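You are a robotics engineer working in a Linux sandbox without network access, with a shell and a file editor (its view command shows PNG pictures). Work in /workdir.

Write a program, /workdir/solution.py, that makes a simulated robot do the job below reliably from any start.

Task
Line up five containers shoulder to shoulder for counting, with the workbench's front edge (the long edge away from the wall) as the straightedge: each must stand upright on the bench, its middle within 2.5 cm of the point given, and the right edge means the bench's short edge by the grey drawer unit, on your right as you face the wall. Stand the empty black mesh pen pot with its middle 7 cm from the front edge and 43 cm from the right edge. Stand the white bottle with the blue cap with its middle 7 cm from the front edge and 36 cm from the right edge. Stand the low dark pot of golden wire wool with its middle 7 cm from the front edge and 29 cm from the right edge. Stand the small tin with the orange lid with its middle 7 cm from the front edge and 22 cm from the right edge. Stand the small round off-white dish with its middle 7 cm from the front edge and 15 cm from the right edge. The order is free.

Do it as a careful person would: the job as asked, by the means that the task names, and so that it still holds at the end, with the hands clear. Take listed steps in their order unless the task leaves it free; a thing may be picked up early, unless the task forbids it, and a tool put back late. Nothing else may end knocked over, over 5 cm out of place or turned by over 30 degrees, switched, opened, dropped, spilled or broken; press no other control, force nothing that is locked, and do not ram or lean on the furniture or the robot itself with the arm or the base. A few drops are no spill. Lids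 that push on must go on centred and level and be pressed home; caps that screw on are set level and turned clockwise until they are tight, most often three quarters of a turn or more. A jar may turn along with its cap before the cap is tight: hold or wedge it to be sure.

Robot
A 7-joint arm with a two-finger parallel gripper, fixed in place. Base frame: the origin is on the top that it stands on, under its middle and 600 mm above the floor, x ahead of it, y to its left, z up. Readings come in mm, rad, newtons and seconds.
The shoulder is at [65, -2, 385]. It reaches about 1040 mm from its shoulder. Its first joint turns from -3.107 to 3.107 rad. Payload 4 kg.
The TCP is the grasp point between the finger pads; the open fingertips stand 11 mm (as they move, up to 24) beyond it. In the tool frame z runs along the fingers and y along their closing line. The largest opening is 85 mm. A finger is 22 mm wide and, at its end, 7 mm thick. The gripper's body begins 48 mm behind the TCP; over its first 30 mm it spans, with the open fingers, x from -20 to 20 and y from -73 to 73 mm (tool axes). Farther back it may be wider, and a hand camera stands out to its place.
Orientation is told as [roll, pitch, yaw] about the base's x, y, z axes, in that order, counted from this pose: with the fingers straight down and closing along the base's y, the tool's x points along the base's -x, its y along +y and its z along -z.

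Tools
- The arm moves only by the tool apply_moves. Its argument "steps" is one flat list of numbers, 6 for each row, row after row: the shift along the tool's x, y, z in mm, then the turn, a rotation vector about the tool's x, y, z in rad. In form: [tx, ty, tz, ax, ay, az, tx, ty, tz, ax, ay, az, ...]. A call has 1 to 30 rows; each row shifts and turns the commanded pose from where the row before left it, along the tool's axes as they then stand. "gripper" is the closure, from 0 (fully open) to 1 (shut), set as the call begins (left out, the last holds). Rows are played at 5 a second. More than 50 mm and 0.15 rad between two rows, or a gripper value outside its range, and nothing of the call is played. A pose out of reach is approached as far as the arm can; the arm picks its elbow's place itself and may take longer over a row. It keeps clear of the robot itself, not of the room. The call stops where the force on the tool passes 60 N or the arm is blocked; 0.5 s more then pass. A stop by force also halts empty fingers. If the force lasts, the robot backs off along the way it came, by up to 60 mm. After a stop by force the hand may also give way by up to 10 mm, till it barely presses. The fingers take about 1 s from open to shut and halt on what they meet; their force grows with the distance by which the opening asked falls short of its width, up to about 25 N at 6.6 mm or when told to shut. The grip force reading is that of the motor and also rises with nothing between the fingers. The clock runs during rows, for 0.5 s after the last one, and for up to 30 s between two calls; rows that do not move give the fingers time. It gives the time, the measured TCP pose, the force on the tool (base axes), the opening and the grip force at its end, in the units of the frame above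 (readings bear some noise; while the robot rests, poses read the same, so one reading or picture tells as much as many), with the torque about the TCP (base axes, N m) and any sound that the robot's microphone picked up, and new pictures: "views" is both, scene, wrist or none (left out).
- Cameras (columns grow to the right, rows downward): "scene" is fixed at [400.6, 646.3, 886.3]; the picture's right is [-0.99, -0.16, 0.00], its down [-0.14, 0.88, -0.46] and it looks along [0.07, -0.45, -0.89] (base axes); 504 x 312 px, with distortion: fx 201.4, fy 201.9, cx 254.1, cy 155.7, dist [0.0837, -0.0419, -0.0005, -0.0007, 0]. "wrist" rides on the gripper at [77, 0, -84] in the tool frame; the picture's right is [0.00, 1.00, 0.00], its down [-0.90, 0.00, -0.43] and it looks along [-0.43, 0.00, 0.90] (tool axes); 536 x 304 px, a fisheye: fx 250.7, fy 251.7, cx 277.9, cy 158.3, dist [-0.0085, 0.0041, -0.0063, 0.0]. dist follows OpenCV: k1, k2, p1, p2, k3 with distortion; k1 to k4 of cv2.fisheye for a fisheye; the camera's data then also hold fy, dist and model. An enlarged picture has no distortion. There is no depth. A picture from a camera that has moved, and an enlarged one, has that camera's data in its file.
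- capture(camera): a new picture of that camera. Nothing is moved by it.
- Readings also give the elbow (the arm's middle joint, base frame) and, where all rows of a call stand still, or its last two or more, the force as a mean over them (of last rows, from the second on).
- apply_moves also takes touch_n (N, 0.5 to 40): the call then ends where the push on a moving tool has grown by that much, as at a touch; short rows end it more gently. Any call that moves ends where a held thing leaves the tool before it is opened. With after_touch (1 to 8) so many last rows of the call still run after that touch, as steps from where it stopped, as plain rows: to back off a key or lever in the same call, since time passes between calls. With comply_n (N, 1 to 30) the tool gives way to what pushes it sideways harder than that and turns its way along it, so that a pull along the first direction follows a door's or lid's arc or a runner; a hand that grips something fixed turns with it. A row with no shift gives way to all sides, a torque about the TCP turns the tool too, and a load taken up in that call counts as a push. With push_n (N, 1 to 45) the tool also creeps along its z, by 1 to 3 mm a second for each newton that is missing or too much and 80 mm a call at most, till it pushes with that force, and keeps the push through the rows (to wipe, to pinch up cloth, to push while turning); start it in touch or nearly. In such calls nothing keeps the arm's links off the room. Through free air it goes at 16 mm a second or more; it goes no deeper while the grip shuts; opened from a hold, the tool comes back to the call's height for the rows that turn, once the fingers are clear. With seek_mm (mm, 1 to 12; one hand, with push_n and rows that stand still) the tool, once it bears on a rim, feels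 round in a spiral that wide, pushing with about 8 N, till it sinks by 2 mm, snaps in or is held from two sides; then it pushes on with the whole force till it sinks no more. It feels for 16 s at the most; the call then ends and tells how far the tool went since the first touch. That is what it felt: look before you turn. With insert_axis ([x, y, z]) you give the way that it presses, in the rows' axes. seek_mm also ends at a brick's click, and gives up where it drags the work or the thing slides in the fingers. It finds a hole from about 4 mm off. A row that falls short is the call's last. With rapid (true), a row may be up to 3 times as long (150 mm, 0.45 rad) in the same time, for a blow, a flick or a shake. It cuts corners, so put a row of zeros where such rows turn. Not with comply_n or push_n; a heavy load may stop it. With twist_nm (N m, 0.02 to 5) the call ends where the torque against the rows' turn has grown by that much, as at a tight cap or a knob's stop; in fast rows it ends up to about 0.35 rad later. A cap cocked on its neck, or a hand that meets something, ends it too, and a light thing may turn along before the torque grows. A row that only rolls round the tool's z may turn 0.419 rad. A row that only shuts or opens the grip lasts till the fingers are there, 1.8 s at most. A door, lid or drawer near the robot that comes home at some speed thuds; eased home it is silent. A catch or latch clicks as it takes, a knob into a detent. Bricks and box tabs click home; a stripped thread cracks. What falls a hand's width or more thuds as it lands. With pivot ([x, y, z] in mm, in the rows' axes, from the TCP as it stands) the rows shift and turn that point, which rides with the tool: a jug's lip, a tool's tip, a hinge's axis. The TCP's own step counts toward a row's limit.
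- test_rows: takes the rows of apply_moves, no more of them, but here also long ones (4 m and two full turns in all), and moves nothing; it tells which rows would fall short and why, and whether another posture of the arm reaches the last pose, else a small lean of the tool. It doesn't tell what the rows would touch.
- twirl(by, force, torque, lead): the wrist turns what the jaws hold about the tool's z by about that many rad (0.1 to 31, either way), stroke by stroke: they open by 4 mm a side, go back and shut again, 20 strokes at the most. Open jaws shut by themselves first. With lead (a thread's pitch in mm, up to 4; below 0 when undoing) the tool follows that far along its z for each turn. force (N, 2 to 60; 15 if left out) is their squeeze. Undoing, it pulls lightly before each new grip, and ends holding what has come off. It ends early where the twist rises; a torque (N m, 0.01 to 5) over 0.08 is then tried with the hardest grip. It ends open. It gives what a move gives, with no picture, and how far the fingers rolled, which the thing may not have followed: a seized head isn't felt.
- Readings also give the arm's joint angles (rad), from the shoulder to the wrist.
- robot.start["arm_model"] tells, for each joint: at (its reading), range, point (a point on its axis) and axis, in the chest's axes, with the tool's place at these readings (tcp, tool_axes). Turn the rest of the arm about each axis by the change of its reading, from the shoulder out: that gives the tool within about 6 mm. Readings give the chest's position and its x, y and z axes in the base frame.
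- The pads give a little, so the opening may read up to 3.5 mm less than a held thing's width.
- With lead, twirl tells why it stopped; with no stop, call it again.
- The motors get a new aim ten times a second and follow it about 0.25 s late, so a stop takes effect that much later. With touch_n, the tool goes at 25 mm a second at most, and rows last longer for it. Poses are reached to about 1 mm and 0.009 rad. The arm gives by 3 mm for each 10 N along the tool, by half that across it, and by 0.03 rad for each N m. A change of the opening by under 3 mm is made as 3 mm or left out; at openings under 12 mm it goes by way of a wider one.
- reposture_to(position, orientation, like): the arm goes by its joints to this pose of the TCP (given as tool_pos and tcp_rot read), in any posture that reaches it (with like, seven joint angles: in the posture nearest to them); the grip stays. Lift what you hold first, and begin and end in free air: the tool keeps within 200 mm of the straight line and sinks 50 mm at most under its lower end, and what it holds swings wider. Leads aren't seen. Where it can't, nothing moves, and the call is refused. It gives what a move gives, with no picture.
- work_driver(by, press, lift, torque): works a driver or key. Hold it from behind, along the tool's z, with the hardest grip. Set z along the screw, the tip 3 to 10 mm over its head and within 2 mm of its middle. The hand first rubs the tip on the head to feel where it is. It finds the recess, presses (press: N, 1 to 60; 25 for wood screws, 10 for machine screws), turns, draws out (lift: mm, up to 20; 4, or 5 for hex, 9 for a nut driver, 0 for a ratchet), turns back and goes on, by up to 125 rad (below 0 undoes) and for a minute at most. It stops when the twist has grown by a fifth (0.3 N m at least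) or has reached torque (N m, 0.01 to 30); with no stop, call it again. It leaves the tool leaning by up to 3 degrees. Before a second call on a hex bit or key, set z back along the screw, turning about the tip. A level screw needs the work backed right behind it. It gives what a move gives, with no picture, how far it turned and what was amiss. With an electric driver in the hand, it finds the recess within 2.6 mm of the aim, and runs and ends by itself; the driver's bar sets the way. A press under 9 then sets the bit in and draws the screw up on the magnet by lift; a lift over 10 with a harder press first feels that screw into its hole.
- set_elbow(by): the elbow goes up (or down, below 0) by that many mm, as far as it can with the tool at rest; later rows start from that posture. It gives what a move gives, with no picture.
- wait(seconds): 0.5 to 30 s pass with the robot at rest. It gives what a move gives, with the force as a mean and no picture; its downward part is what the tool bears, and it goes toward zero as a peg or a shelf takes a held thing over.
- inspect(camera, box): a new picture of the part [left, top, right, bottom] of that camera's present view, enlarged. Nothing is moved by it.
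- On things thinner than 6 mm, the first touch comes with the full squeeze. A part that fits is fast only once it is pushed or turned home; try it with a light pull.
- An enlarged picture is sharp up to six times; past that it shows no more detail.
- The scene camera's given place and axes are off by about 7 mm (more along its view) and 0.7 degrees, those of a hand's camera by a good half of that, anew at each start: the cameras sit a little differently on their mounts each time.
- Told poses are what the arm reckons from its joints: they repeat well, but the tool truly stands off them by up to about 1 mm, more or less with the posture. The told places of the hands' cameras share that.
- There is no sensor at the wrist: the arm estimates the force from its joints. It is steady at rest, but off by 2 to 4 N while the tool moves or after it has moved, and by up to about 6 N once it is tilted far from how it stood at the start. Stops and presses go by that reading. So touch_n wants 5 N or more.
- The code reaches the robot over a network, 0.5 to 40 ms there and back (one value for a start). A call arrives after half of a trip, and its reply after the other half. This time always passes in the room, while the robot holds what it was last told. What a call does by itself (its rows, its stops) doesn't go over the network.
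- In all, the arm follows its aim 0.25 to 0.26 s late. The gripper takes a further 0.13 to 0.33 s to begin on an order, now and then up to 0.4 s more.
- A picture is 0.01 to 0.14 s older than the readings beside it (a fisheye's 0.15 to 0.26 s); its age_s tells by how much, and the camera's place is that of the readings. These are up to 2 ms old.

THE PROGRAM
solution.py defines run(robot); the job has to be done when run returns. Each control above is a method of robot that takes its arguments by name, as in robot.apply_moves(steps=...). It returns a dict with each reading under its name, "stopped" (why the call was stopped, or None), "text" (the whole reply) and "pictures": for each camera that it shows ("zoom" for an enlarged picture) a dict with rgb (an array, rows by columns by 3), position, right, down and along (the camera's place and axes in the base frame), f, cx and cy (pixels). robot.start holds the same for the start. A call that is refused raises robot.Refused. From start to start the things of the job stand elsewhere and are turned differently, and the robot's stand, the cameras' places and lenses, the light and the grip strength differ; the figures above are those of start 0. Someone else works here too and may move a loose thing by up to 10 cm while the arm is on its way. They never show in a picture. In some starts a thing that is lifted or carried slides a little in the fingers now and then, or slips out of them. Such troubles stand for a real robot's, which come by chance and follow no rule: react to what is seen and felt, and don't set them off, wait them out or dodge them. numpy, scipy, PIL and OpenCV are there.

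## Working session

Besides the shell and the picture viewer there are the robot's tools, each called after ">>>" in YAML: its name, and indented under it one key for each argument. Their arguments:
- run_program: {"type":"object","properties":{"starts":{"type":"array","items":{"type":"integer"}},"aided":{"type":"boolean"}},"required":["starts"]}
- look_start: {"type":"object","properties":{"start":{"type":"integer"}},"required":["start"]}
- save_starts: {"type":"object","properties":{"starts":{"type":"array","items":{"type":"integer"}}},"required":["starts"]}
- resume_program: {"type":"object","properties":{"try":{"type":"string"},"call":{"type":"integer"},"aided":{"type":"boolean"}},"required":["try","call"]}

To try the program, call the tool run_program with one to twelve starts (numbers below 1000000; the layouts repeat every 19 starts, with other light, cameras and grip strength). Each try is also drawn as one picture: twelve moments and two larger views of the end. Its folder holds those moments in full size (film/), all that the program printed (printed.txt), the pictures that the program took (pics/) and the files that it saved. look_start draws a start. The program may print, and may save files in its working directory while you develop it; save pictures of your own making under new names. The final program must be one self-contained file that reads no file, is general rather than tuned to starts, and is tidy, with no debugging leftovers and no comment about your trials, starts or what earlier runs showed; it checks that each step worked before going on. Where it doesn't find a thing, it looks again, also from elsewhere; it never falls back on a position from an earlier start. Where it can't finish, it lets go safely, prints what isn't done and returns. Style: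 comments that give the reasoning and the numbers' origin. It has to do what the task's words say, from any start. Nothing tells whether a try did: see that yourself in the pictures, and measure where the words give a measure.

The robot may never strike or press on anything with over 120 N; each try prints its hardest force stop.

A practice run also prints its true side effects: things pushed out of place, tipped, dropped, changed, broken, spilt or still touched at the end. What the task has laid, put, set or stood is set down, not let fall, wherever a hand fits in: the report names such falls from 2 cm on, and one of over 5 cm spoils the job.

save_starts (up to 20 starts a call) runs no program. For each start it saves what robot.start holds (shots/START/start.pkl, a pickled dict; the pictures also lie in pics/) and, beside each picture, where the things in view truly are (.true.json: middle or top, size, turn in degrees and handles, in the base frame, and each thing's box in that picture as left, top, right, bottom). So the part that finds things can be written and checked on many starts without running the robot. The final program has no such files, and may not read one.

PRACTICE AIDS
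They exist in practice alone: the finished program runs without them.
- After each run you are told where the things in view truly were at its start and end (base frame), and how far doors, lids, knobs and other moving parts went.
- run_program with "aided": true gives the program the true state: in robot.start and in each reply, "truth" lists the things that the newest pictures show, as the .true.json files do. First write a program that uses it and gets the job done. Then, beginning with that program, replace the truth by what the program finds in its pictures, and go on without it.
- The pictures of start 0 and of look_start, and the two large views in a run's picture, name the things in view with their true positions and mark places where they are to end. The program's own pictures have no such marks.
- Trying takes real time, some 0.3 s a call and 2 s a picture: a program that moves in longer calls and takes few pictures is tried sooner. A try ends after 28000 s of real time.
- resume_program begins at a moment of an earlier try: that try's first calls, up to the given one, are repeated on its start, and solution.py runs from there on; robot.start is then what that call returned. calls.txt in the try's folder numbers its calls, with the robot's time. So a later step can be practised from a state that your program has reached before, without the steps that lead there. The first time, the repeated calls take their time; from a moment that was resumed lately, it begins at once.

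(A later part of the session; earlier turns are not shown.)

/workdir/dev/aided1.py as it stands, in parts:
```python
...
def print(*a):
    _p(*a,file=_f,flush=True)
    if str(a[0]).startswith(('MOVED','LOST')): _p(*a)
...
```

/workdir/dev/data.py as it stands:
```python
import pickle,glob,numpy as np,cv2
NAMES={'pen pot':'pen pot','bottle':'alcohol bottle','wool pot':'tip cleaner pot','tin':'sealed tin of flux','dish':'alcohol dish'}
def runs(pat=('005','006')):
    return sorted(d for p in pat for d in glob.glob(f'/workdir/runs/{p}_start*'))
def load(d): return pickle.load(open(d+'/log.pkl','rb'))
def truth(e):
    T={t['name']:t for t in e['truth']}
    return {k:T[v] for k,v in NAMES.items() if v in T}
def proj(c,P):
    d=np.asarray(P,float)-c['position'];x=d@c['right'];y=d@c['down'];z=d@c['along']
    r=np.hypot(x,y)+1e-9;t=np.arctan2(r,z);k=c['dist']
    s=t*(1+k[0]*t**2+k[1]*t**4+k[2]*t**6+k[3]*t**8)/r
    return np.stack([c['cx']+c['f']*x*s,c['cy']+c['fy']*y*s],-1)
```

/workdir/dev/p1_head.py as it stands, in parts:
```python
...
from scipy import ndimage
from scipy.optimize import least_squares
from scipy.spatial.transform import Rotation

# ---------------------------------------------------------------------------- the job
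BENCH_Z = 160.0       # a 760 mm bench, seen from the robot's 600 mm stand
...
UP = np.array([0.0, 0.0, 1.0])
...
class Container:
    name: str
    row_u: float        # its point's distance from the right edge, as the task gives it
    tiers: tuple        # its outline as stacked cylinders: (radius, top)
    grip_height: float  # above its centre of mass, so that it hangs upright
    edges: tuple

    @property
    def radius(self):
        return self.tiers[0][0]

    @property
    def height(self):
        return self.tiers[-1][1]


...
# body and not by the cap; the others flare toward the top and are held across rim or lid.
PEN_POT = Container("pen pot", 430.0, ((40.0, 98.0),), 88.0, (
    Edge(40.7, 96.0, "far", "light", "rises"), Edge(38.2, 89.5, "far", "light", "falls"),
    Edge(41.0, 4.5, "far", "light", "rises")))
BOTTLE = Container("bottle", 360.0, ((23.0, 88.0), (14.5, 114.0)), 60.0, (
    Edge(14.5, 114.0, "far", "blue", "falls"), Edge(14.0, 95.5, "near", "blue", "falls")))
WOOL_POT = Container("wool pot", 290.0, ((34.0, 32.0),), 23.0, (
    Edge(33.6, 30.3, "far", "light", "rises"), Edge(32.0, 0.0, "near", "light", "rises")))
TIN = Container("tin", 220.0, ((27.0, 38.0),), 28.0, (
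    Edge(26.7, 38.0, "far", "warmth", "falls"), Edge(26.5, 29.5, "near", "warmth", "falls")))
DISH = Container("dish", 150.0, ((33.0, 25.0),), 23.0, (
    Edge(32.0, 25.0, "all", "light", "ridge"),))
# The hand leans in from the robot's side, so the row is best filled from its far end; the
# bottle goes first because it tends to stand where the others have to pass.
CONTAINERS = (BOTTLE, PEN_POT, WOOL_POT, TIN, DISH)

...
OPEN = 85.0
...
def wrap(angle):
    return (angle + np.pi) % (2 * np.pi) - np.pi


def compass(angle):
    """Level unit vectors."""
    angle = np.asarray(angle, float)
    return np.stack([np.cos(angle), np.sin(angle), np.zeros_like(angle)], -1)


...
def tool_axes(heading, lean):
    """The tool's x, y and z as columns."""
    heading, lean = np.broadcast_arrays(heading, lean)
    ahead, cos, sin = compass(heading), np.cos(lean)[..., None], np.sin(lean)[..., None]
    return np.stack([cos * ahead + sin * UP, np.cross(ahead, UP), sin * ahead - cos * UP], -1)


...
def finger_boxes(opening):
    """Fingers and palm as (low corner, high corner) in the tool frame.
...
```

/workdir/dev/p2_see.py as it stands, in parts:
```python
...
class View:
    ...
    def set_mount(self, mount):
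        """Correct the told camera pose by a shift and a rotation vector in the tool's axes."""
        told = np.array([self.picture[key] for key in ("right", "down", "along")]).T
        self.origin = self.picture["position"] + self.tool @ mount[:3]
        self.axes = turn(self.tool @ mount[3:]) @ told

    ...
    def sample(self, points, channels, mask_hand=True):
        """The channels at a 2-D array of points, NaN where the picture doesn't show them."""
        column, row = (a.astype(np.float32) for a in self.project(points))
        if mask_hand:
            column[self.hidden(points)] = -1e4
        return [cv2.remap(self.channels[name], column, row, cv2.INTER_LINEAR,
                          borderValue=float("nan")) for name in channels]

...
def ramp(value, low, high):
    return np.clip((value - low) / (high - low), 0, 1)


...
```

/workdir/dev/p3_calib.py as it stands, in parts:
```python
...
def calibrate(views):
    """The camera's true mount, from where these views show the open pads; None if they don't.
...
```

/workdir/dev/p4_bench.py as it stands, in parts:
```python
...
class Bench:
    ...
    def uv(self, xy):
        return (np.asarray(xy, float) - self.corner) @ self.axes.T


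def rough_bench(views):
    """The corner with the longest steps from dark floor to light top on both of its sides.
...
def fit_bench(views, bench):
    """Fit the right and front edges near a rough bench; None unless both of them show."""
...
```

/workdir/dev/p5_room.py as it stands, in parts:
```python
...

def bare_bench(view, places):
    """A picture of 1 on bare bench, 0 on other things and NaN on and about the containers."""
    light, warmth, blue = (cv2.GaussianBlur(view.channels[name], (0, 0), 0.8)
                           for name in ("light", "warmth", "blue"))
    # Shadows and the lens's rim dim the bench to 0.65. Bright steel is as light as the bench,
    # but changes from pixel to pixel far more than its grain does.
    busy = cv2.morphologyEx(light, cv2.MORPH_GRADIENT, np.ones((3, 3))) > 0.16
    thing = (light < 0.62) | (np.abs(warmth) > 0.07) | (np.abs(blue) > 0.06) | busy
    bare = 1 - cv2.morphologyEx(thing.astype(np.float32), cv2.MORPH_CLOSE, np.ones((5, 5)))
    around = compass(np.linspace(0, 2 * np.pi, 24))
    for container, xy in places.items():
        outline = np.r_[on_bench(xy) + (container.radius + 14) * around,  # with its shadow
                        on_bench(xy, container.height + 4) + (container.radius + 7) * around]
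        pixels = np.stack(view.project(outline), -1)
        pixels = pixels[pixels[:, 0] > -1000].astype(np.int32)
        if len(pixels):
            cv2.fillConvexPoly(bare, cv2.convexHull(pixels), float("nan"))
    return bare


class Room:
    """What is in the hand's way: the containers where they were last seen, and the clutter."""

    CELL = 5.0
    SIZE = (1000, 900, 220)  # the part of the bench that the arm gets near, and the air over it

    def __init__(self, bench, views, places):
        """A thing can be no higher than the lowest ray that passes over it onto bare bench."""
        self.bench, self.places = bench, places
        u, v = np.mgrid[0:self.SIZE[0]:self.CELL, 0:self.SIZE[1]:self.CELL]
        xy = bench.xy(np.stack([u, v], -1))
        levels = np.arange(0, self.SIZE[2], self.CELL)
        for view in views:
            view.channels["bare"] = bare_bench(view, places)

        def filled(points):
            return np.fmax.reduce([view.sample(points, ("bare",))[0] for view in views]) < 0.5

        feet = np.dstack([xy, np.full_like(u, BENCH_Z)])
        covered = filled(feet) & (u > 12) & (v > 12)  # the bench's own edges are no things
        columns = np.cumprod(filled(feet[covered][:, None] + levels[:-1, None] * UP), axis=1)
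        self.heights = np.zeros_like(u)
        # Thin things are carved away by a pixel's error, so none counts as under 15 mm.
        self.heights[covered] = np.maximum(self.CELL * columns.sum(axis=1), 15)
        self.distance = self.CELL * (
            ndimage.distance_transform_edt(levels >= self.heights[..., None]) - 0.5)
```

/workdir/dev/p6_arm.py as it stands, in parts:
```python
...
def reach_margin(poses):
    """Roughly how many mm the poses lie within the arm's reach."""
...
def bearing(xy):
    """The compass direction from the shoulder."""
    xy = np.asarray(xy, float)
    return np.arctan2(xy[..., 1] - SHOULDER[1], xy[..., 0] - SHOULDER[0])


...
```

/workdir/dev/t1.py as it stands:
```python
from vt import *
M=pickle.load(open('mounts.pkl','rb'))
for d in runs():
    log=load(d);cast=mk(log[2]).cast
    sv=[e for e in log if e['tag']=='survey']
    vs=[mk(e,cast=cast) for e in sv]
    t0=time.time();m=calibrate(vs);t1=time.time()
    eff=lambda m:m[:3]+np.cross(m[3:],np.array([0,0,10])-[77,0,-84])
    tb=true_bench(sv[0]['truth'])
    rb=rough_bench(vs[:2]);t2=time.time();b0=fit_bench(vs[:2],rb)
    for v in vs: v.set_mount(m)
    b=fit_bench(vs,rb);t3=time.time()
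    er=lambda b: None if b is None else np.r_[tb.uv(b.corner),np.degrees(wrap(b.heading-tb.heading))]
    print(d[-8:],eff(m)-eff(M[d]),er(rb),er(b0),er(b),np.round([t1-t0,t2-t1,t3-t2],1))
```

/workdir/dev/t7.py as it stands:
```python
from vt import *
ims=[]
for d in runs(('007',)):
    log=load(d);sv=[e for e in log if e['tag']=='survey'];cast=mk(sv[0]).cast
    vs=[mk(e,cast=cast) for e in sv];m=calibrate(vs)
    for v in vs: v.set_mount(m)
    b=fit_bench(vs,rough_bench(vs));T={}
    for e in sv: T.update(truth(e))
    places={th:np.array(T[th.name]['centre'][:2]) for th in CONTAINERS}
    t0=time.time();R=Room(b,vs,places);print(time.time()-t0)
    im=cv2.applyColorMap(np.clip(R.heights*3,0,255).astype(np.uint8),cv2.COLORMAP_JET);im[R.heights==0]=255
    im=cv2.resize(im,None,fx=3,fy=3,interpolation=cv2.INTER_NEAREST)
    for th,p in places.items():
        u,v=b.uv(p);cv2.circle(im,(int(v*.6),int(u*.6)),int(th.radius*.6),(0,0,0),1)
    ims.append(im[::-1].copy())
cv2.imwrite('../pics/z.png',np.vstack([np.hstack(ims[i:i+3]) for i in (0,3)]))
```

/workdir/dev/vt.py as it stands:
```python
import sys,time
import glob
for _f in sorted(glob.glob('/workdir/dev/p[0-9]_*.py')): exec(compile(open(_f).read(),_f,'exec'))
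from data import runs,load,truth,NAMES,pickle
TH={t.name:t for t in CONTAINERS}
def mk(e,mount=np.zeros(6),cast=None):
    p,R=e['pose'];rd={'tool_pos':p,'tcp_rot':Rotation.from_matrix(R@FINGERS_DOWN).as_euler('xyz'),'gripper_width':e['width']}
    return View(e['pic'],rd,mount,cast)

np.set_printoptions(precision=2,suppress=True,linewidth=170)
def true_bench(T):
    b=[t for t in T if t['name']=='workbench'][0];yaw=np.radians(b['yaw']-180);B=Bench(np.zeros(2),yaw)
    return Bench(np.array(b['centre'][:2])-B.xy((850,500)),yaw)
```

View /workdir/pics/z.png

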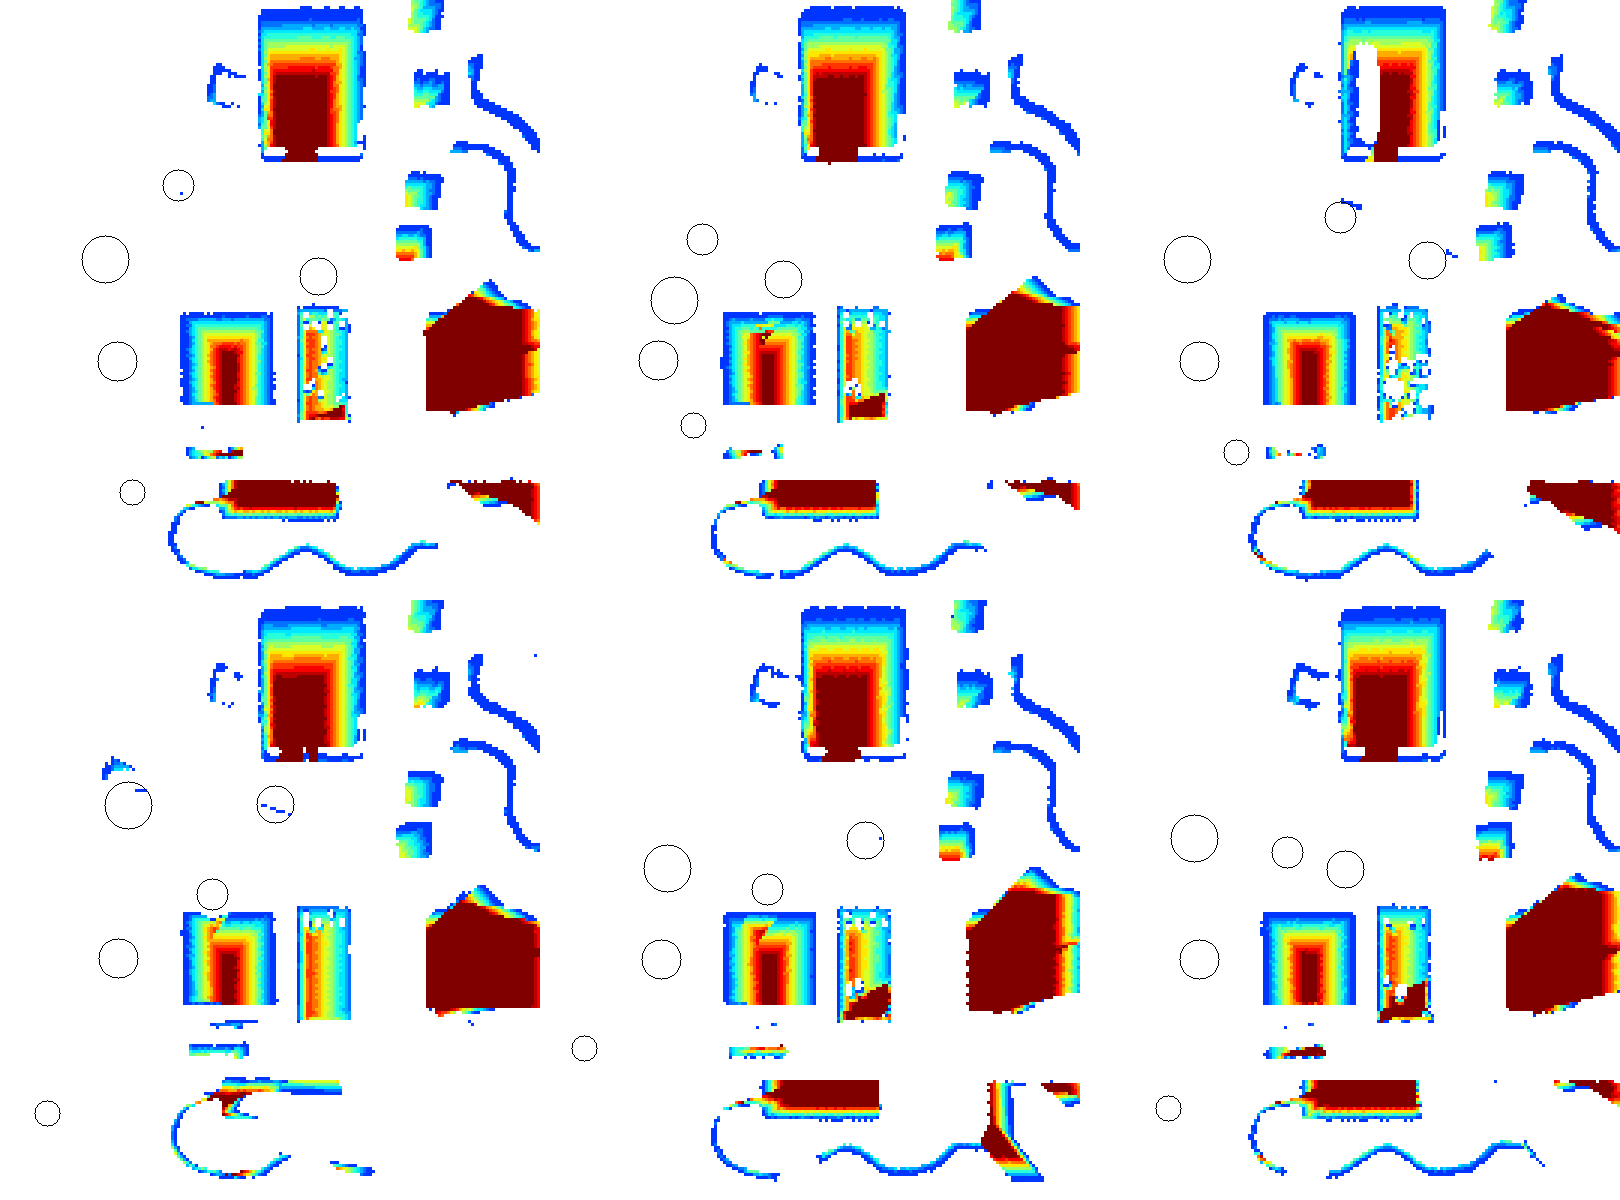

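```bash
cd /workdir/dev; python - <<'EOF'
s=open('p5_room.py').read()
a=s.index("class Room:")
s=s[:a]+'''def clutter_heights(bench, views, places):
    """A height map of all that is not a container, in cells along u and v.

    A thing can be no higher than the lowest ray that passes over it onto bare bench. That
    leaves a tent over wide flat things, which is cut off a little above the greatest height at
    which the thing does hide some bench.
    """
    u, v = np.mgrid[0:MAP_SIZE[0]:CELL, 0:MAP_SIZE[1]:CELL]
    feet = np.dstack([bench.xy(np.stack([u, v], -1)), np.full_like(u, BENCH_Z)])
    levels = np.arange(0, MAP_SIZE[2] - CELL, CELL)
    for view in views:
        view.channels["bare"] = bare_bench(view, places)
    covered = np.fmax.reduce([view.sample(feet, ("bare",))[0] for view in views]) < 0.5
    not_bench = ndimage.binary_dilation(covered, iterations=2)
    covered &= (u > 12) & (v > 12)  # the bench's own edges are no things
    for container, xy in places.items():
        covered &= np.linalg.norm(feet[..., :2] - xy, axis=-1) > container.radius + 8
    heights = np.zeros_like(u)
    if not covered.any():
        return heights
    points = feet[covered][:, None] + levels[:, None] * UP
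    bare = [view.sample(points, ("bare",))[0] for view in views]
    solid = np.logical_and.accumulate(np.fmax.reduce(bare) < 0.5, axis=1)
    hides = np.zeros_like(solid)
    for view, seen in zip(views, bare):
        rays = points - view.origin
        landing = view.origin[:2] + rays[..., :2] * (BENCH_Z - view.origin[2]) / rays[..., 2:]
        cells = np.moveaxis(bench.uv(landing) / CELL, -1, 0)
        hides |= (seen < 0.5) & ~ndimage.map_coordinates(not_bench, cells, order=0, cval=True)
    things = ndimage.label(covered)[0][covered]
    proven = ndimage.maximum(np.max(levels * (solid & hides), axis=1), things, things)
    # Thin things are carved away by a pixel's error, so none counts as under 15 mm.
    heights[covered] = np.clip(CELL * solid.sum(axis=1), 15, proven + 25)
    return heights


def distance_to(container, xy, points):
    """How far the points are from a container that stands at xy."""
    radial = np.hypot(points[..., 0] - xy[0], points[..., 1] - xy[1])
    height = points[..., 2] - BENCH_Z
    return np.minimum.reduce([
        np.hypot(np.maximum(radial - radius, 0), np.maximum(height - top, 0))
        for radius, top in container.tiers])


class Room:
    """What is in the hand's way: the containers where they were last seen, and the clutter."""

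    def __init__(self, bench, views, places):
        self.bench, self.places = bench, places
        air = np.arange(0, MAP_SIZE[2], CELL) >= clutter_heights(bench, views, places)[..., None]
        self.distance = CELL * (ndimage.distance_transform_edt(air) - 0.5)

    def clearance(self, points, ignore=()):
        """How far the points are from the clutter and from the containers not ignored."""
        cells = np.concatenate([self.bench.uv(points[..., :2]), points[..., 2:] - BENCH_Z], -1)
        cells = np.clip(np.rint(cells / CELL).astype(int), 0, np.subtract(self.distance.shape, 1))
        gaps = self.distance[cells[..., 0], cells[..., 1], cells[..., 2]]
        for container, xy in self.places.items():
            if container not in ignore:
                gaps = np.minimum(gaps, distance_to(container, xy, points))
        return gaps

    def room_for(self, container, xy, lift=0.0, ignore=()):
        """The gap round a container whose foot is lift above these places of the bench."""
        around = compass(np.linspace(0, 2 * np.pi, 24, endpoint=False))
        foot = np.r_[container.radius * around, container.radius / 2 * around[::3], [0 * UP]]
        centres = np.concatenate([xy, np.full_like(xy[..., :1], BENCH_Z + lift)], -1)
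        return self.clearance(centres[..., None, :] + foot, (container, *ignore)).min(-1)


'''
s=s.replace("def bare_bench","CELL = 5.0\nMAP_SIZE = (1000, 900, 220)  # the part of the bench that the arm gets near, and the air over it\n\n\ndef bare_bench",1)
open('p5_room.py','w').write(s)
s=open('t7.py').read()
s=s.replace("R=Room(b,vs,places)","R=Room(b,vs,places);R.heights=clutter_heights(b,vs,places)")
open('t7.py','w').write(s)
s=open('p1_head.py').read()
s=s.replace("    grip_height: float  # above its centre of mass, so that it hangs upright","    grips: tuple        # heights to hold it at, best first: above its centre of mass")
s=s.replace("((40.0, 98.0),), 88.0,","((40.5, 98.0),), (88.0, 94.0),").replace("(14.5, 114.0)), 60.0,","(14.5, 114.0)), (60.0, 70.0, 80.0),")
s=s.replace("((34.0, 32.0),), 23.0,","((34.0, 32.0),), (25.0, 30.0),").replace("((27.0, 38.0),), 28.0,","((27.0, 38.0),), (28.0, 33.0, 38.0),").replace("((33.0, 25.0),), 23.0,","((33.0, 25.0),), (24.0, 28.0, 32.0),")
s=s.replace('''# The hand leans in from the robot's side, so the row is best filled from its far end; the
# bottle goes first because it tends to stand where the others have to pass.
CONTAINERS = (BOTTLE, PEN_POT, WOOL_POT, TIN, DISH)''','''# The hand leans in from the robot's side, so the row is best filled from its far end.
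CONTAINERS = (PEN_POT, BOTTLE, WOOL_POT, TIN, DISH)''')
s=s.replace("from scipy.optimize import least_squares\n","from scipy.optimize import least_squares\nfrom scipy.sparse.csgraph import dijkstra\n")
open('p1_head.py','w').write(s)
EOF
python t7.py && echo ok; sed -i 's/vs\[:2\]/vs[:1]/g' t1.py; python t1.py | cut -c1-100
```

```text
0.639733076095581
0.6645569801330566
0.6337075233459473
0.572350263595581
0.634458065032959
0.6044671535491943
ok
5_start0 [ 0.87 -0.68 -0.36] [6. 4. 0.] [1.58 2.61 0.16] [ 1.58 -1.22  0.07] [0.4 0.4 0. ]
5_start4 [1.05 0.05 0.36] [ 12. -12.   0.] [ 2.14 -3.52 -0.  ] [-0.38 -4.5  -0.12] [0.4 0.4 0. ]
6_start1 [-0.08 -0.18  0.01] [-2. -6.  0.] [4.87 6.96 0.32] [1.17 2.22 0.03] [0.4 0.5 0. ]
_start10 [ 0.08  0.01 -0.47] [ -2. -30.   0.] [ -8.02 -21.75  -0.14] [-0.54 -0.29 -0.04] [0.5 0.4 0.
_start11 [ 0.22  0.77 -0.31] [-2. -6.  0.] [-2.76 -0.14 -0.15] [-1.44  0.21 -0.09] [0.4 0.4 0. ]
_start13 [-0.37 -0.24 -0.51] [  4. -20.   0.] [-3.08 -6.3  -0.09] [ 0.83  0.07 -0.22] [0.4 0.4 0. ]
_start14 [-0.39 -0.28  0.02] [ -2. -12.   0.] [10.19 -1.7  -0.03] [ 0.23 -1.5   0.27] [0.5 0.4 0. ]
_start15 [ 0.45  0.61 -0.63] [12. -6.  0.] [ 4.09  5.7  -0.12] [0.9  1.   0.08] [0.4 0.4 0. ]
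_start17 [-0.28  0.68 -0.3 ] [-2.  4.  0.] [ 9.26 13.91 -0.04] [ 3.34  0.52 -0.13] [0.4 0.4 0. ]
_start18 [-0.12  0.64  0.58] [6. 4. 0.] [13.37  9.45 -0.24] [2.62 3.67 0.03] [0.5 0.4 0. ]
6_start2 [ 0.4  -0.37  0.28] [  6. -12.   0.] [-2.36  1.93  0.24] [ 2.38 -0.2   0.07] [0.4 0.4 0. ]
6_start3 [-0.55  0.22  0.15] [19.91 -2.96 -2.  ] [ 8.07  7.32 -0.45] [-0.74  4.01  0.21] [0.4 0.4 0.
6_start6 [-0.32  0.56  0.25] [-2. -2.  0.] [6.67 4.89 0.04] [ 1.64  0.13 -0.09] [0.5 0.4 0. ]
6_start7 [ 0.67  0.35 -0.16] [-7.4   0.35 -1.  ] [-6.23 -2.56 -0.07] [-2.36 -1.53 -0.01] [0.4 0.4 0.
```

View /workdir/pics/z.png

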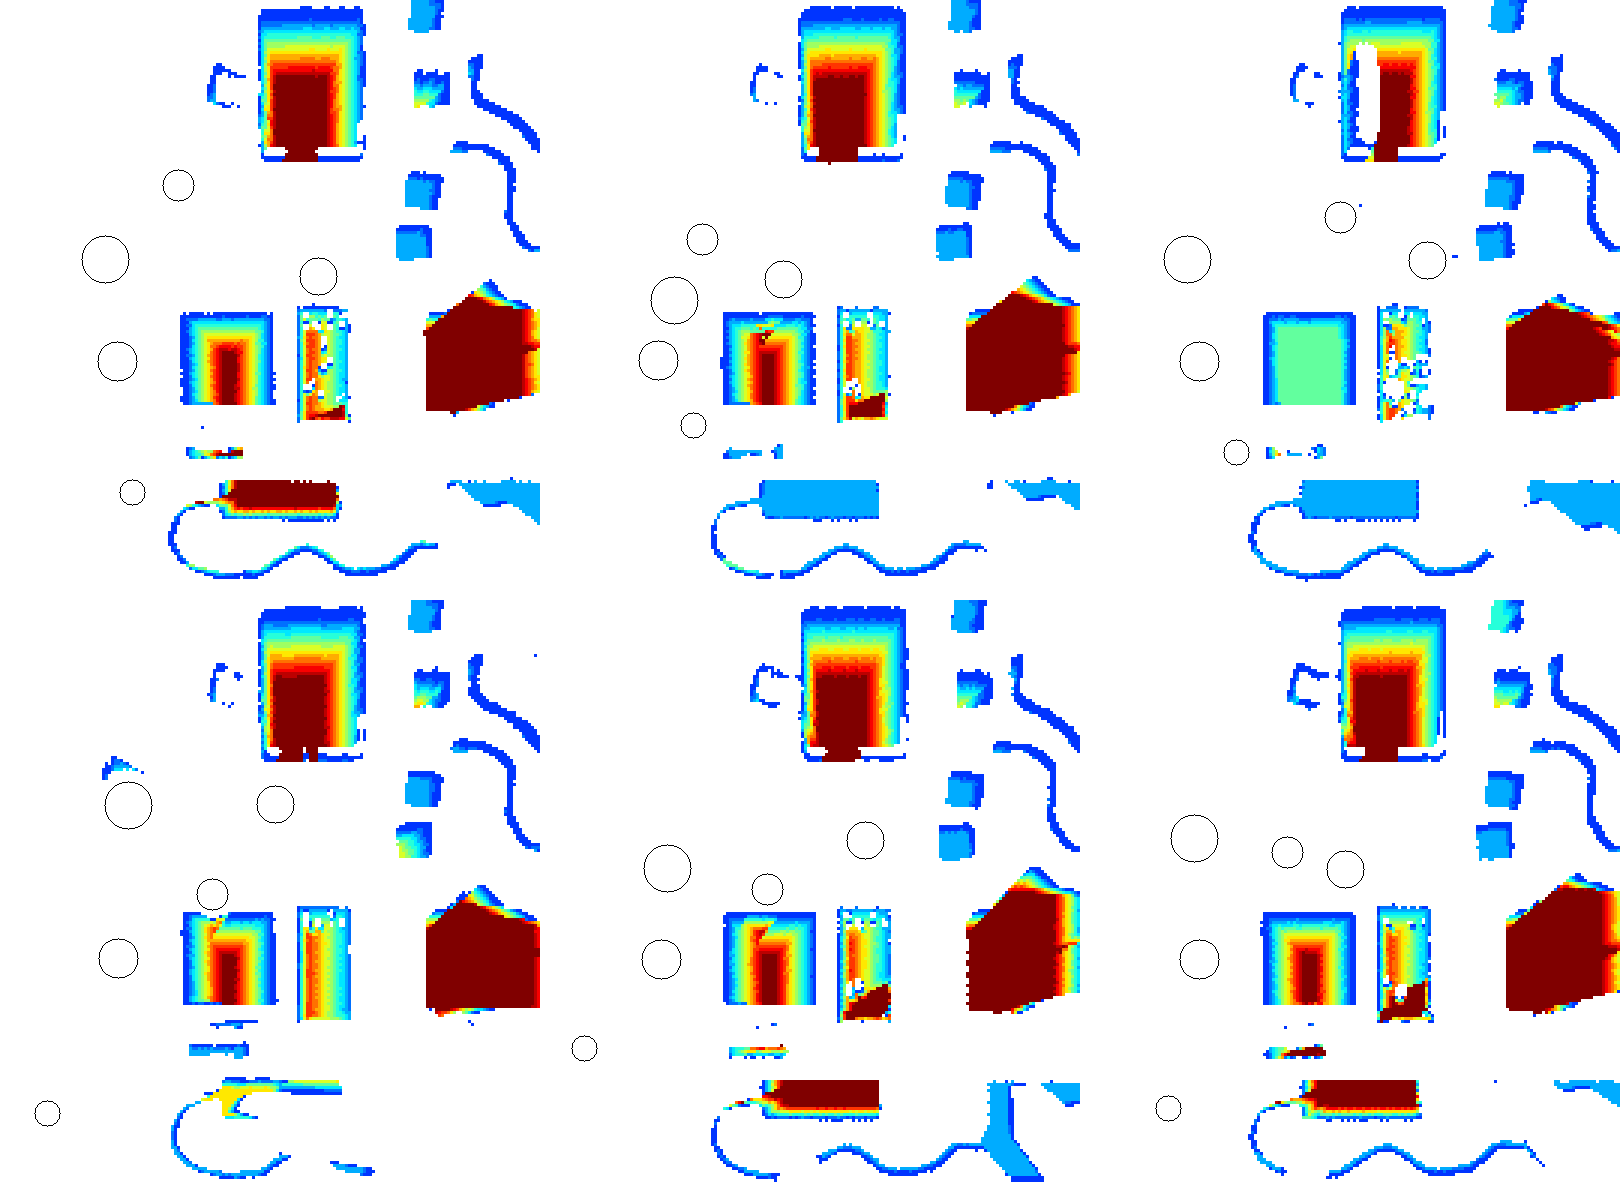

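```bash
cd /workdir/dev; python - <<'EOF'
s=open('p5_room.py').read()
a=s.index("def clutter_heights");b=s.index("def distance_to")
s=s[:a]+'''def clutter_heights(bench, views, places):
    """A height map of all that is not a container, in cells along u and v.

    A thing can be no higher than the lowest ray that passes over it onto bare bench. That makes
    wide flat things seem higher than they are, which errs on the safe side.
    """
    def filled(points):
        return np.fmax.reduce([view.sample(points, ("bare",))[0] for view in views]) < 0.5

    for view in views:
        view.channels["bare"] = bare_bench(view, places)
    u, v = np.mgrid[0:MAP_SIZE[0]:CELL, 0:MAP_SIZE[1]:CELL]
    feet = np.dstack([bench.xy(np.stack([u, v], -1)), np.full_like(u, BENCH_Z)])
    covered = filled(feet) & (u > 12) & (v > 12)  # the bench's own edges are no things
    for container, xy in places.items():
        covered &= np.linalg.norm(feet[..., :2] - xy, axis=-1) > container.radius + 8
    covered = ndimage.binary_propagation(ndimage.convolve(covered * 1, np.ones((3, 3))) > 4,
                                         mask=covered)  # lone specks are grain
    heights = np.zeros_like(u)
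    if covered.any():
        levels = np.arange(0, MAP_SIZE[2] - CELL, CELL)
        solid = np.cumprod(filled(feet[covered][:, None] + levels[:, None] * UP), axis=1)
        # Thin things are carved away by a pixel's error, so none counts as under 15 mm.
        heights[covered] = np.maximum(CELL * solid.sum(axis=1), 15)
    return heights


'''+s[b:]
s=s.replace('''    covered = ndimage.binary_propagation(ndimage.convolve(covered * 1, np.ones((3, 3))) > 4,
                                         mask=covered)  # lone specks are grain
''','''    patches = ndimage.label(covered, np.ones((3, 3)))[0]
    covered &= np.bincount(patches.ravel())[patches] > 3  # lone specks are grain
''')
open('p5_room.py','w').write(s)
EOF
cat > p7_plan.py <<'EOF'
# ---------------------------------------------------------------------------- planning

HOVER = 150.0     # at this height of the TCP the fingers clear the tallest container
OVERHEAD = 260.0  # a change of posture may sink by 50 mm, and the fan is 172 mm high
# A container is carried as low as the way allows, so that it comes to no harm if it slips:
# over bare bench, else over low things, and only as the last resort over the other containers.
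LIFTS = (18.0, 36.0, 125.0)
LEAST_GAP = 2.5   # the errors of camera and arm together come to about 2 mm


def hand_points(opening):
    """Points all over the hand and wrist, in the tool frame; the sizes come from side views."""
    boxes = finger_boxes(opening) + [
        np.array([(62, -16, -115), (96, 16, -80)]),    # the camera
        np.array([(30, -12, -125), (62, 12, -100)]),   # its stalk
        np.array([(-56, -20, -120), (-33, 20, -82)]),  # the block on the other side
        np.array([(35, -50, -172), (75, 50, -140)])]   # the bulge on the wrist
    points = []
    for low, high in boxes:
        spacing = 11 if high[2] > -45 else 18
        grid = np.stack(np.meshgrid(*(np.linspace(a, b, int(np.ceil((b - a) / spacing)) + 1)
                                      for a, b in zip(low, high))), -1).reshape(-1, 3)
        points.append(grid[((grid == low) | (grid == high)).any(axis=1)])
    around = compass(np.linspace(0, 2 * np.pi, 12, endpoint=False))
    points += [(39 if z > -150 else 46) * around + z * UP for z in range(-85, -360, -30)]
    return np.concatenate(points).astype(np.float32)


def hand_gap(room, thing, poses, opening, xy=None, ignore=()):
    """The least gap round the hand at these poses, with the container in it or standing at xy."""
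    local = hand_points(opening)
    axes = tool_axes(poses[..., 3], poses[..., 4])
    points = (poses[..., None, :3] + local @ np.swapaxes(axes, -1, -2)).astype(np.float32)
    gaps = room.clearance(points, (thing, *ignore))
    # The fingertips are meant to come close to the bench and to the container.
    tips = local[:, 2] > -30
    gaps = np.minimum(gaps, (points[..., 2] - BENCH_Z) * np.where(tips, 4, 1))
    if xy is not None:
        gaps[..., ~tips] = np.minimum(gaps[..., ~tips],
                                      distance_to(thing, xy, points[..., ~tips, :]))
    return gaps.min(-1)


@dataclass
class Stance:
    """How the hand comes to a standing container, and leaves it."""
    grip: np.ndarray  # the pose with the container between the pads
    back: np.ndarray  # the shift from there that takes the fingers clear of it
    opening: float
    merit: float

    @property
    def entry(self):
        return self.grip + self.back

    @property
    def hover(self):
        return at_height(self.entry, max(HOVER, self.entry[2] - BENCH_Z))


def at_height(poses, height):
    poses = np.array(poses, float)
    poses[..., 2] = BENCH_Z + height
    return poses


def stances(room, thing, xy, ignore=()):
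    """The best stance at a place for each (grip height, lean) that has one."""
    height, lean, swing, way = (a.ravel() for a in np.meshgrid(
        thing.grips, np.radians(np.arange(0, 79, 6)), np.radians(np.arange(-84, 85, 12)),
        [0, 1, 2]))
    heading = bearing(xy) + swing
    grip = np.c_[np.tile(xy, (len(height), 1)), BENCH_Z + height, heading, lean]
    # The hand comes along its fingers, nearly level or straight down. The pads reach 20 mm from
    # the TCP, and are clear once they are 10 mm above the container or before it.
    slant = np.choose(way, [lean, 1.4, 0.0])
    length = np.minimum((thing.height - height + 30) / np.cos(slant),
                        (thing.radius + 30) / (np.sin(slant) + 1e-6))
    back = np.c_[-length[:, None] * tool_axes(heading, slant)[..., 2], np.zeros((len(grip), 2))]
    path = grip[:, None] + np.linspace(0, 1, 4)[:, None] * back[:, None]
    reach = np.minimum(reach_margin(path).min(axis=1), reach_margin(at_height(grip + back, HOVER)))
    # Room to spare counts most. After that, a hand that points away from the base and leans by
    # about 35 degrees keeps the wrist's joints mid-range and has the container in good view.
    liking = (0.1 * np.minimum(reach, 30) - 3 * np.abs(lean - 0.6) - 2 * np.abs(swing)
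              - 0.15 * (height - thing.grips[0]) - 0.7 * way)
    best, chosen = {}, np.flatnonzero(reach > 0)
    for opening, dislike in ((OPEN, 0.0), (min(2 * thing.radius + 12, OPEN), 1.5)):
        gaps = hand_gap(room, thing, path[chosen], opening, xy, ignore).min(axis=1)
        for i, gap in zip(chosen, gaps):
            key, merit = (height[i], lean[i]), min(gap, 15) + liking[i] - dislike
            if gap >= LEAST_GAP and (key not in best or merit > best[key].merit):
                best[key] = Stance(grip[i], back[i], opening, merit)
    return best


def find_route(room, thing, start, end, lift):
    """Poses that carry the container from one grip pose to another in straight legs, or None."""
    bench = room.bench

    def gaps_at(poses):
        return np.minimum.reduce([hand_gap(room, thing, poses, 2 * thing.radius),
                                  room.room_for(thing, poses[..., :2], lift),
                                  reach_margin(poses) + 10])

    # Stops keep the container wholly over the bench. The hand swings evenly on the way.
    stops = bench.xy(np.mgrid[45:900:40, 45:800:40].reshape(2, -1).T)
    stops = np.r_[[start[:2], end[:2]], stops]
    away = np.linalg.norm(stops[:, None] - stops[:2], axis=-1)
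    swings = wrap(np.array([start[3], end[3]]) - bearing(stops[:2]))
    swing = swings[0] + (swings[1] - swings[0]) * away[:, 0] / (away.sum(axis=1) + 1e-6)
    poses = np.c_[stops, np.full(len(stops), start[2] + lift), bearing(stops) + swing,
                  np.full(len(stops), start[4])]
    gaps = gaps_at(poses)
    end_gaps, poses = gaps[:2], poses[(gaps > 8) | (np.arange(len(stops)) < 2)]

    def needed(xy):
        """8 mm of air, but near the ends no more than there is at them."""
        distance = np.linalg.norm(xy[..., None, :] - stops[:2], axis=-1)
        return np.clip(np.min(end_gaps - 3 + 0.1 * distance, axis=-1), 0.5, 8)

    # Legs are priced on a coarse map: by their length, and more where they pass close by or
    # over something. Only the legs of the cheapest way are then checked with the whole hand.
    cells = bench.xy(np.moveaxis(np.mgrid[0:MAP_SIZE[0]:10, 0:MAP_SIZE[1]:10], 0, -1))
    toll = 1 + 2 * ramp(-room.room_for(thing, cells), -25, 0)
    toll[room.room_for(thing, cells, lift) < 0.5] = 1e3
    shares = np.linspace(0.02, 0.98, 25)
    uv = bench.uv(poses[:, :2]) / 10
    legs = uv[:, None, None] + shares[:, None] * (uv[None] - uv[:, None])[:, :, None]
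    costs = 60 + 10 * np.linalg.norm(uv[None] - uv[:, None], axis=-1) * ndimage.map_coordinates(
        toll, np.moveaxis(legs, -1, 0), order=0, mode="nearest").mean(-1)
    for _ in range(40):
        total, before = dijkstra(costs, indices=0, return_predecessors=True)
        if total[1] > 1e5:
            break
        way = [1]
        while way[0] != 0:
            way.insert(0, before[way[0]])
        blocked = False
        for i, j in zip(way, way[1:]):
            count = int(np.linalg.norm(poses[j] - poses[i]) / 5) + 8
            leg = np.linspace(poses[i], poses[j], count)
            if np.any(gaps_at(leg) < needed(leg[:, :2])):
                costs[i, j], blocked = 1e9, True
        if not blocked:
            return poses[way]
    return None


@dataclass
class Plan:
    thing: Container
    take: Stance
    put: Stance
    route: np.ndarray


def plan_move(room, thing, goal, lifts):
    """A plan to take the container to the goal, or None.

    It stays upright only if the hand leans the same way at both ends.
    """
    if room.room_for(thing, goal) < 1:
        return None
    takes, puts = stances(room, thing, room.places[thing]), stances(room, thing, goal)
    keys = sorted(takes.keys() & puts.keys(), key=lambda key: -takes[key].merit - puts[key].merit)
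    for lift in lifts:
        for key in keys[:4]:
            route = find_route(room, thing, takes[key].grip, puts[key].grip, lift)
            if route is not None:
                return Plan(thing, takes[key], puts[key], route)
    return None


EOF
cat > t8.py <<'EOF'
from vt import *
import copy
def setup(d):
    log=load(d);sv=[e for e in log if e['tag']=='survey'];cast=mk(sv[0]).cast
    vs=[mk(e,cast=cast) for e in sv];m=calibrate(vs)
    for v in vs: v.set_mount(m)
    b=fit_bench(vs,rough_bench(vs));T={}
    for e in sv: T.update(truth(e))
    places={th:np.array(T[th.name]['centre'][:2]) for th in CONTAINERS}
    return Room(b,vs,places)
def desc(R,p):
    if p is None: return 'NONE'
    f=lambda s:f'sw {np.degrees(s.grip[3]-bearing(s.grip[:2])):3.0f} back {np.hypot(*s.back[:2]):2.0f}/{s.back[2]:2.0f} op {s.opening:.0f} m {s.merit:4.1f}'
    return f'lean {np.degrees(p.take.grip[4]):2.0f} h {p.take.grip[2]-160:.0f} | {f(p.take)} | {f(p.put)} | lift {p.route[0,2]-p.take.grip[2]:.0f} {R.bench.uv(p.route[:,:2]).round().astype(int).tolist()}'
if __name__=='__main__':
  for d in runs(sys.argv[1].split(',')):
    R=setup(d);print(d[-11:])
    for th in CONTAINERS:
        g=R.bench.xy((th.row_u,70));t0=time.time();p=plan_move(R,th,g,LIFTS)
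        print('  ',th.name[:4],f'{time.time()-t0:.1f}s',desc(R,p));R.places[th]=g
EOF
python t8.py 007
```

```text
007_start12
   pen  0.8s lean 42 h 94 | sw   0 back 31/34 op 85 m 16.7 | sw   0 back 31/34 op 85 m 16.7 | lift 18 [[567, 176], [430, 70]]
   bott 2.9s lean 60 h 60 | sw -36 back 53/31 op 85 m 15.4 | sw -36 back 53/31 op 85 m 15.4 | lift 18 [[180, 221], [360, 70]]
   wool 1.8s lean 36 h 25 | sw   0 back 27/37 op 85 m 17.9 | sw -12 back 27/37 op 85 m 17.5 | lift 18 [[397, 196], [285, 125], [290, 70]]
   tin 2.1s lean 54 h 28 | sw   0 back 55/40 op 85 m 17.0 | sw -36 back 55/40 op 85 m 15.7 | lift 18 [[690, 297], [205, 125], [220, 70]]
   dish 3.1s lean 24 h 24 | sw   0 back 14/31 op 85 m 17.5 | sw -24 back 14/31 op 85 m 16.6 | lift 18 [[540, 531], [565, 445], [525, 245], [125, 125], [150, 70]]
007_start16
   pen  1.1s lean 30 h 88 | sw   0 back 23/40 op 85 m 17.8 | sw   0 back 23/40 op 85 m 17.8 | lift 18 [[499, 224], [485, 125], [430, 70]]
   bott 3.0s lean 60 h 60 | sw -48 back 53/31 op 85 m 15.0 | sw -36 back 53/31 op 85 m 15.4 | lift 18 [[291, 255], [360, 70]]
   wool 1.8s lean 36 h 25 | sw   0 back 27/37 op 85 m 17.9 | sw -12 back 27/37 op 85 m 17.5 | lift 18 [[399, 198], [285, 125], [290, 70]]
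   tin 2.5s lean 36 h 28 | sw   0 back 29/40 op 85 m 17.9 | sw -36 back 29/40 op 85 m 16.7 | lift 18 [[600, 270], [205, 125], [220, 70]]
   dish 3.0s lean 24 h 24 | sw   0 back 14/31 op 85 m 17.5 | sw -24 back 14/31 op 85 m 16.6 | lift 18 [[533, 407], [565, 245], [165, 165], [150, 70]]
/007_start5
   pen  1.0s lean 36 h 94 | sw   0 back 25/34 op 85 m 17.0 | sw   0 back 25/34 op 85 m 17.0 | lift 18 [[568, 178], [430, 70]]
   bott 3.0s lean 60 h 60 | sw -72 back 53/31 op 85 m 14.1 | sw -24 back 53/31 op 85 m 15.7 | lift 18 [[245, 260], [360, 70]]
   wool 2.1s lean 36 h 25 | sw   0 back 27/37 op 85 m 17.9 | sw -12 back 27/37 op 85 m 17.5 | lift 18 [[398, 199], [285, 125], [290, 70]]
   tin 2.6s lean 36 h 28 | sw   0 back 29/40 op 85 m 17.9 | sw -36 back 29/40 op 85 m 16.7 | lift 18 [[637, 434], [565, 285], [205, 125], [220, 70]]
   dish 3.0s lean 36 h 24 | sw   0 back 23/31 op 85 m 17.9 | sw -24 back 23/31 op 85 m 17.1 | lift 18 [[565, 578], [525, 245], [125, 125], [150, 70]]
/007_start7
   pen  0.8s lean 48 h 94 | sw   0 back 38/34 op 85 m 14.5 | sw   0 back 38/34 op 85 m 16.1 | lift 18 [[657, 214], [430, 70]]
   bott 3.0s lean 60 h 60 | sw -24 back 53/31 op 85 m 15.8 | sw -24 back 53/31 op 85 m 15.8 | lift 18 [[145, 79], [360, 70]]
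   wool 2.0s lean 36 h 25 | sw   0 back 27/37 op 85 m 17.9 | sw -12 back 27/37 op 85 m 17.5 | lift 18 [[402, 198], [285, 125], [290, 70]]
   tin 3.1s lean 24 h 33 | sw -12 back 16/35 op 85 m 16.3 | sw -24 back 16/35 op 85 m 15.9 | lift 18 [[510, 355], [565, 285], [205, 125], [220, 70]]
   dish 2.5s lean 36 h 24 | sw   0 back 23/31 op 85 m 17.9 | sw -24 back 23/31 op 85 m 17.1 | lift 18 [[659, 460], [525, 245], [125, 125], [150, 70]]
/007_start8
   pen  0.8s lean 42 h 94 | sw   0 back 31/34 op 85 m 16.7 | sw   0 back 31/34 op 85 m 16.7 | lift 18 [[552, 212], [430, 70]]
   bott 2.0s lean 60 h 60 | sw   0 back 53/31 op 85 m 16.7 | sw -36 back 53/31 op 85 m 15.4 | lift 18 [[252, 74], [360, 70]]
   wool 1.4s lean 36 h 25 | sw   0 back 27/37 op 85 m 17.9 | sw -12 back 27/37 op 85 m 17.5 | lift 18 [[401, 202], [285, 125], [290, 70]]
   tin 2.6s lean 18 h 33 | sw -12 back 11/35 op 85 m 15.7 | sw -36 back 11/35 op 85 m 15.1 | lift 18 [[518, 379], [525, 325], [485, 245], [205, 125], [220, 70]]
   dish 2.8s lean 30 h 24 | sw -12 back 18/31 op 85 m 17.4 | sw -36 back 18/31 op 85 m 16.5 | lift 18 [[599, 542], [525, 245], [125, 125], [150, 70]]
/007_start9
   pen  0.8s lean 42 h 94 | sw   0 back 31/34 op 85 m 15.9 | sw   0 back 31/34 op 85 m 16.7 | lift 18 [[603, 190], [430, 70]]
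   bott 3.1s lean 60 h 60 | sw -24 back 53/31 op 85 m 15.8 | sw -36 back 53/31 op 85 m 15.4 | lift 18 [[153, 147], [360, 70]]
   wool 1.9s lean 36 h 25 | sw   0 back 27/37 op 85 m 17.9 | sw -12 back 27/37 op 85 m 17.5 | lift 18 [[400, 199], [285, 125], [290, 70]]
   tin 2.6s lean 36 h 28 | sw   0 back 29/40 op 85 m 17.9 | sw -36 back 29/40 op 85 m 16.7 | lift 18 [[578, 345], [525, 245], [205, 125], [220, 70]]
   dish 3.0s lean 30 h 24 | sw -12 back 18/31 op 85 m 17.4 | sw -24 back 18/31 op 85 m 16.9 | lift 18 [[550, 442], [525, 245], [125, 125], [150, 70]]
```

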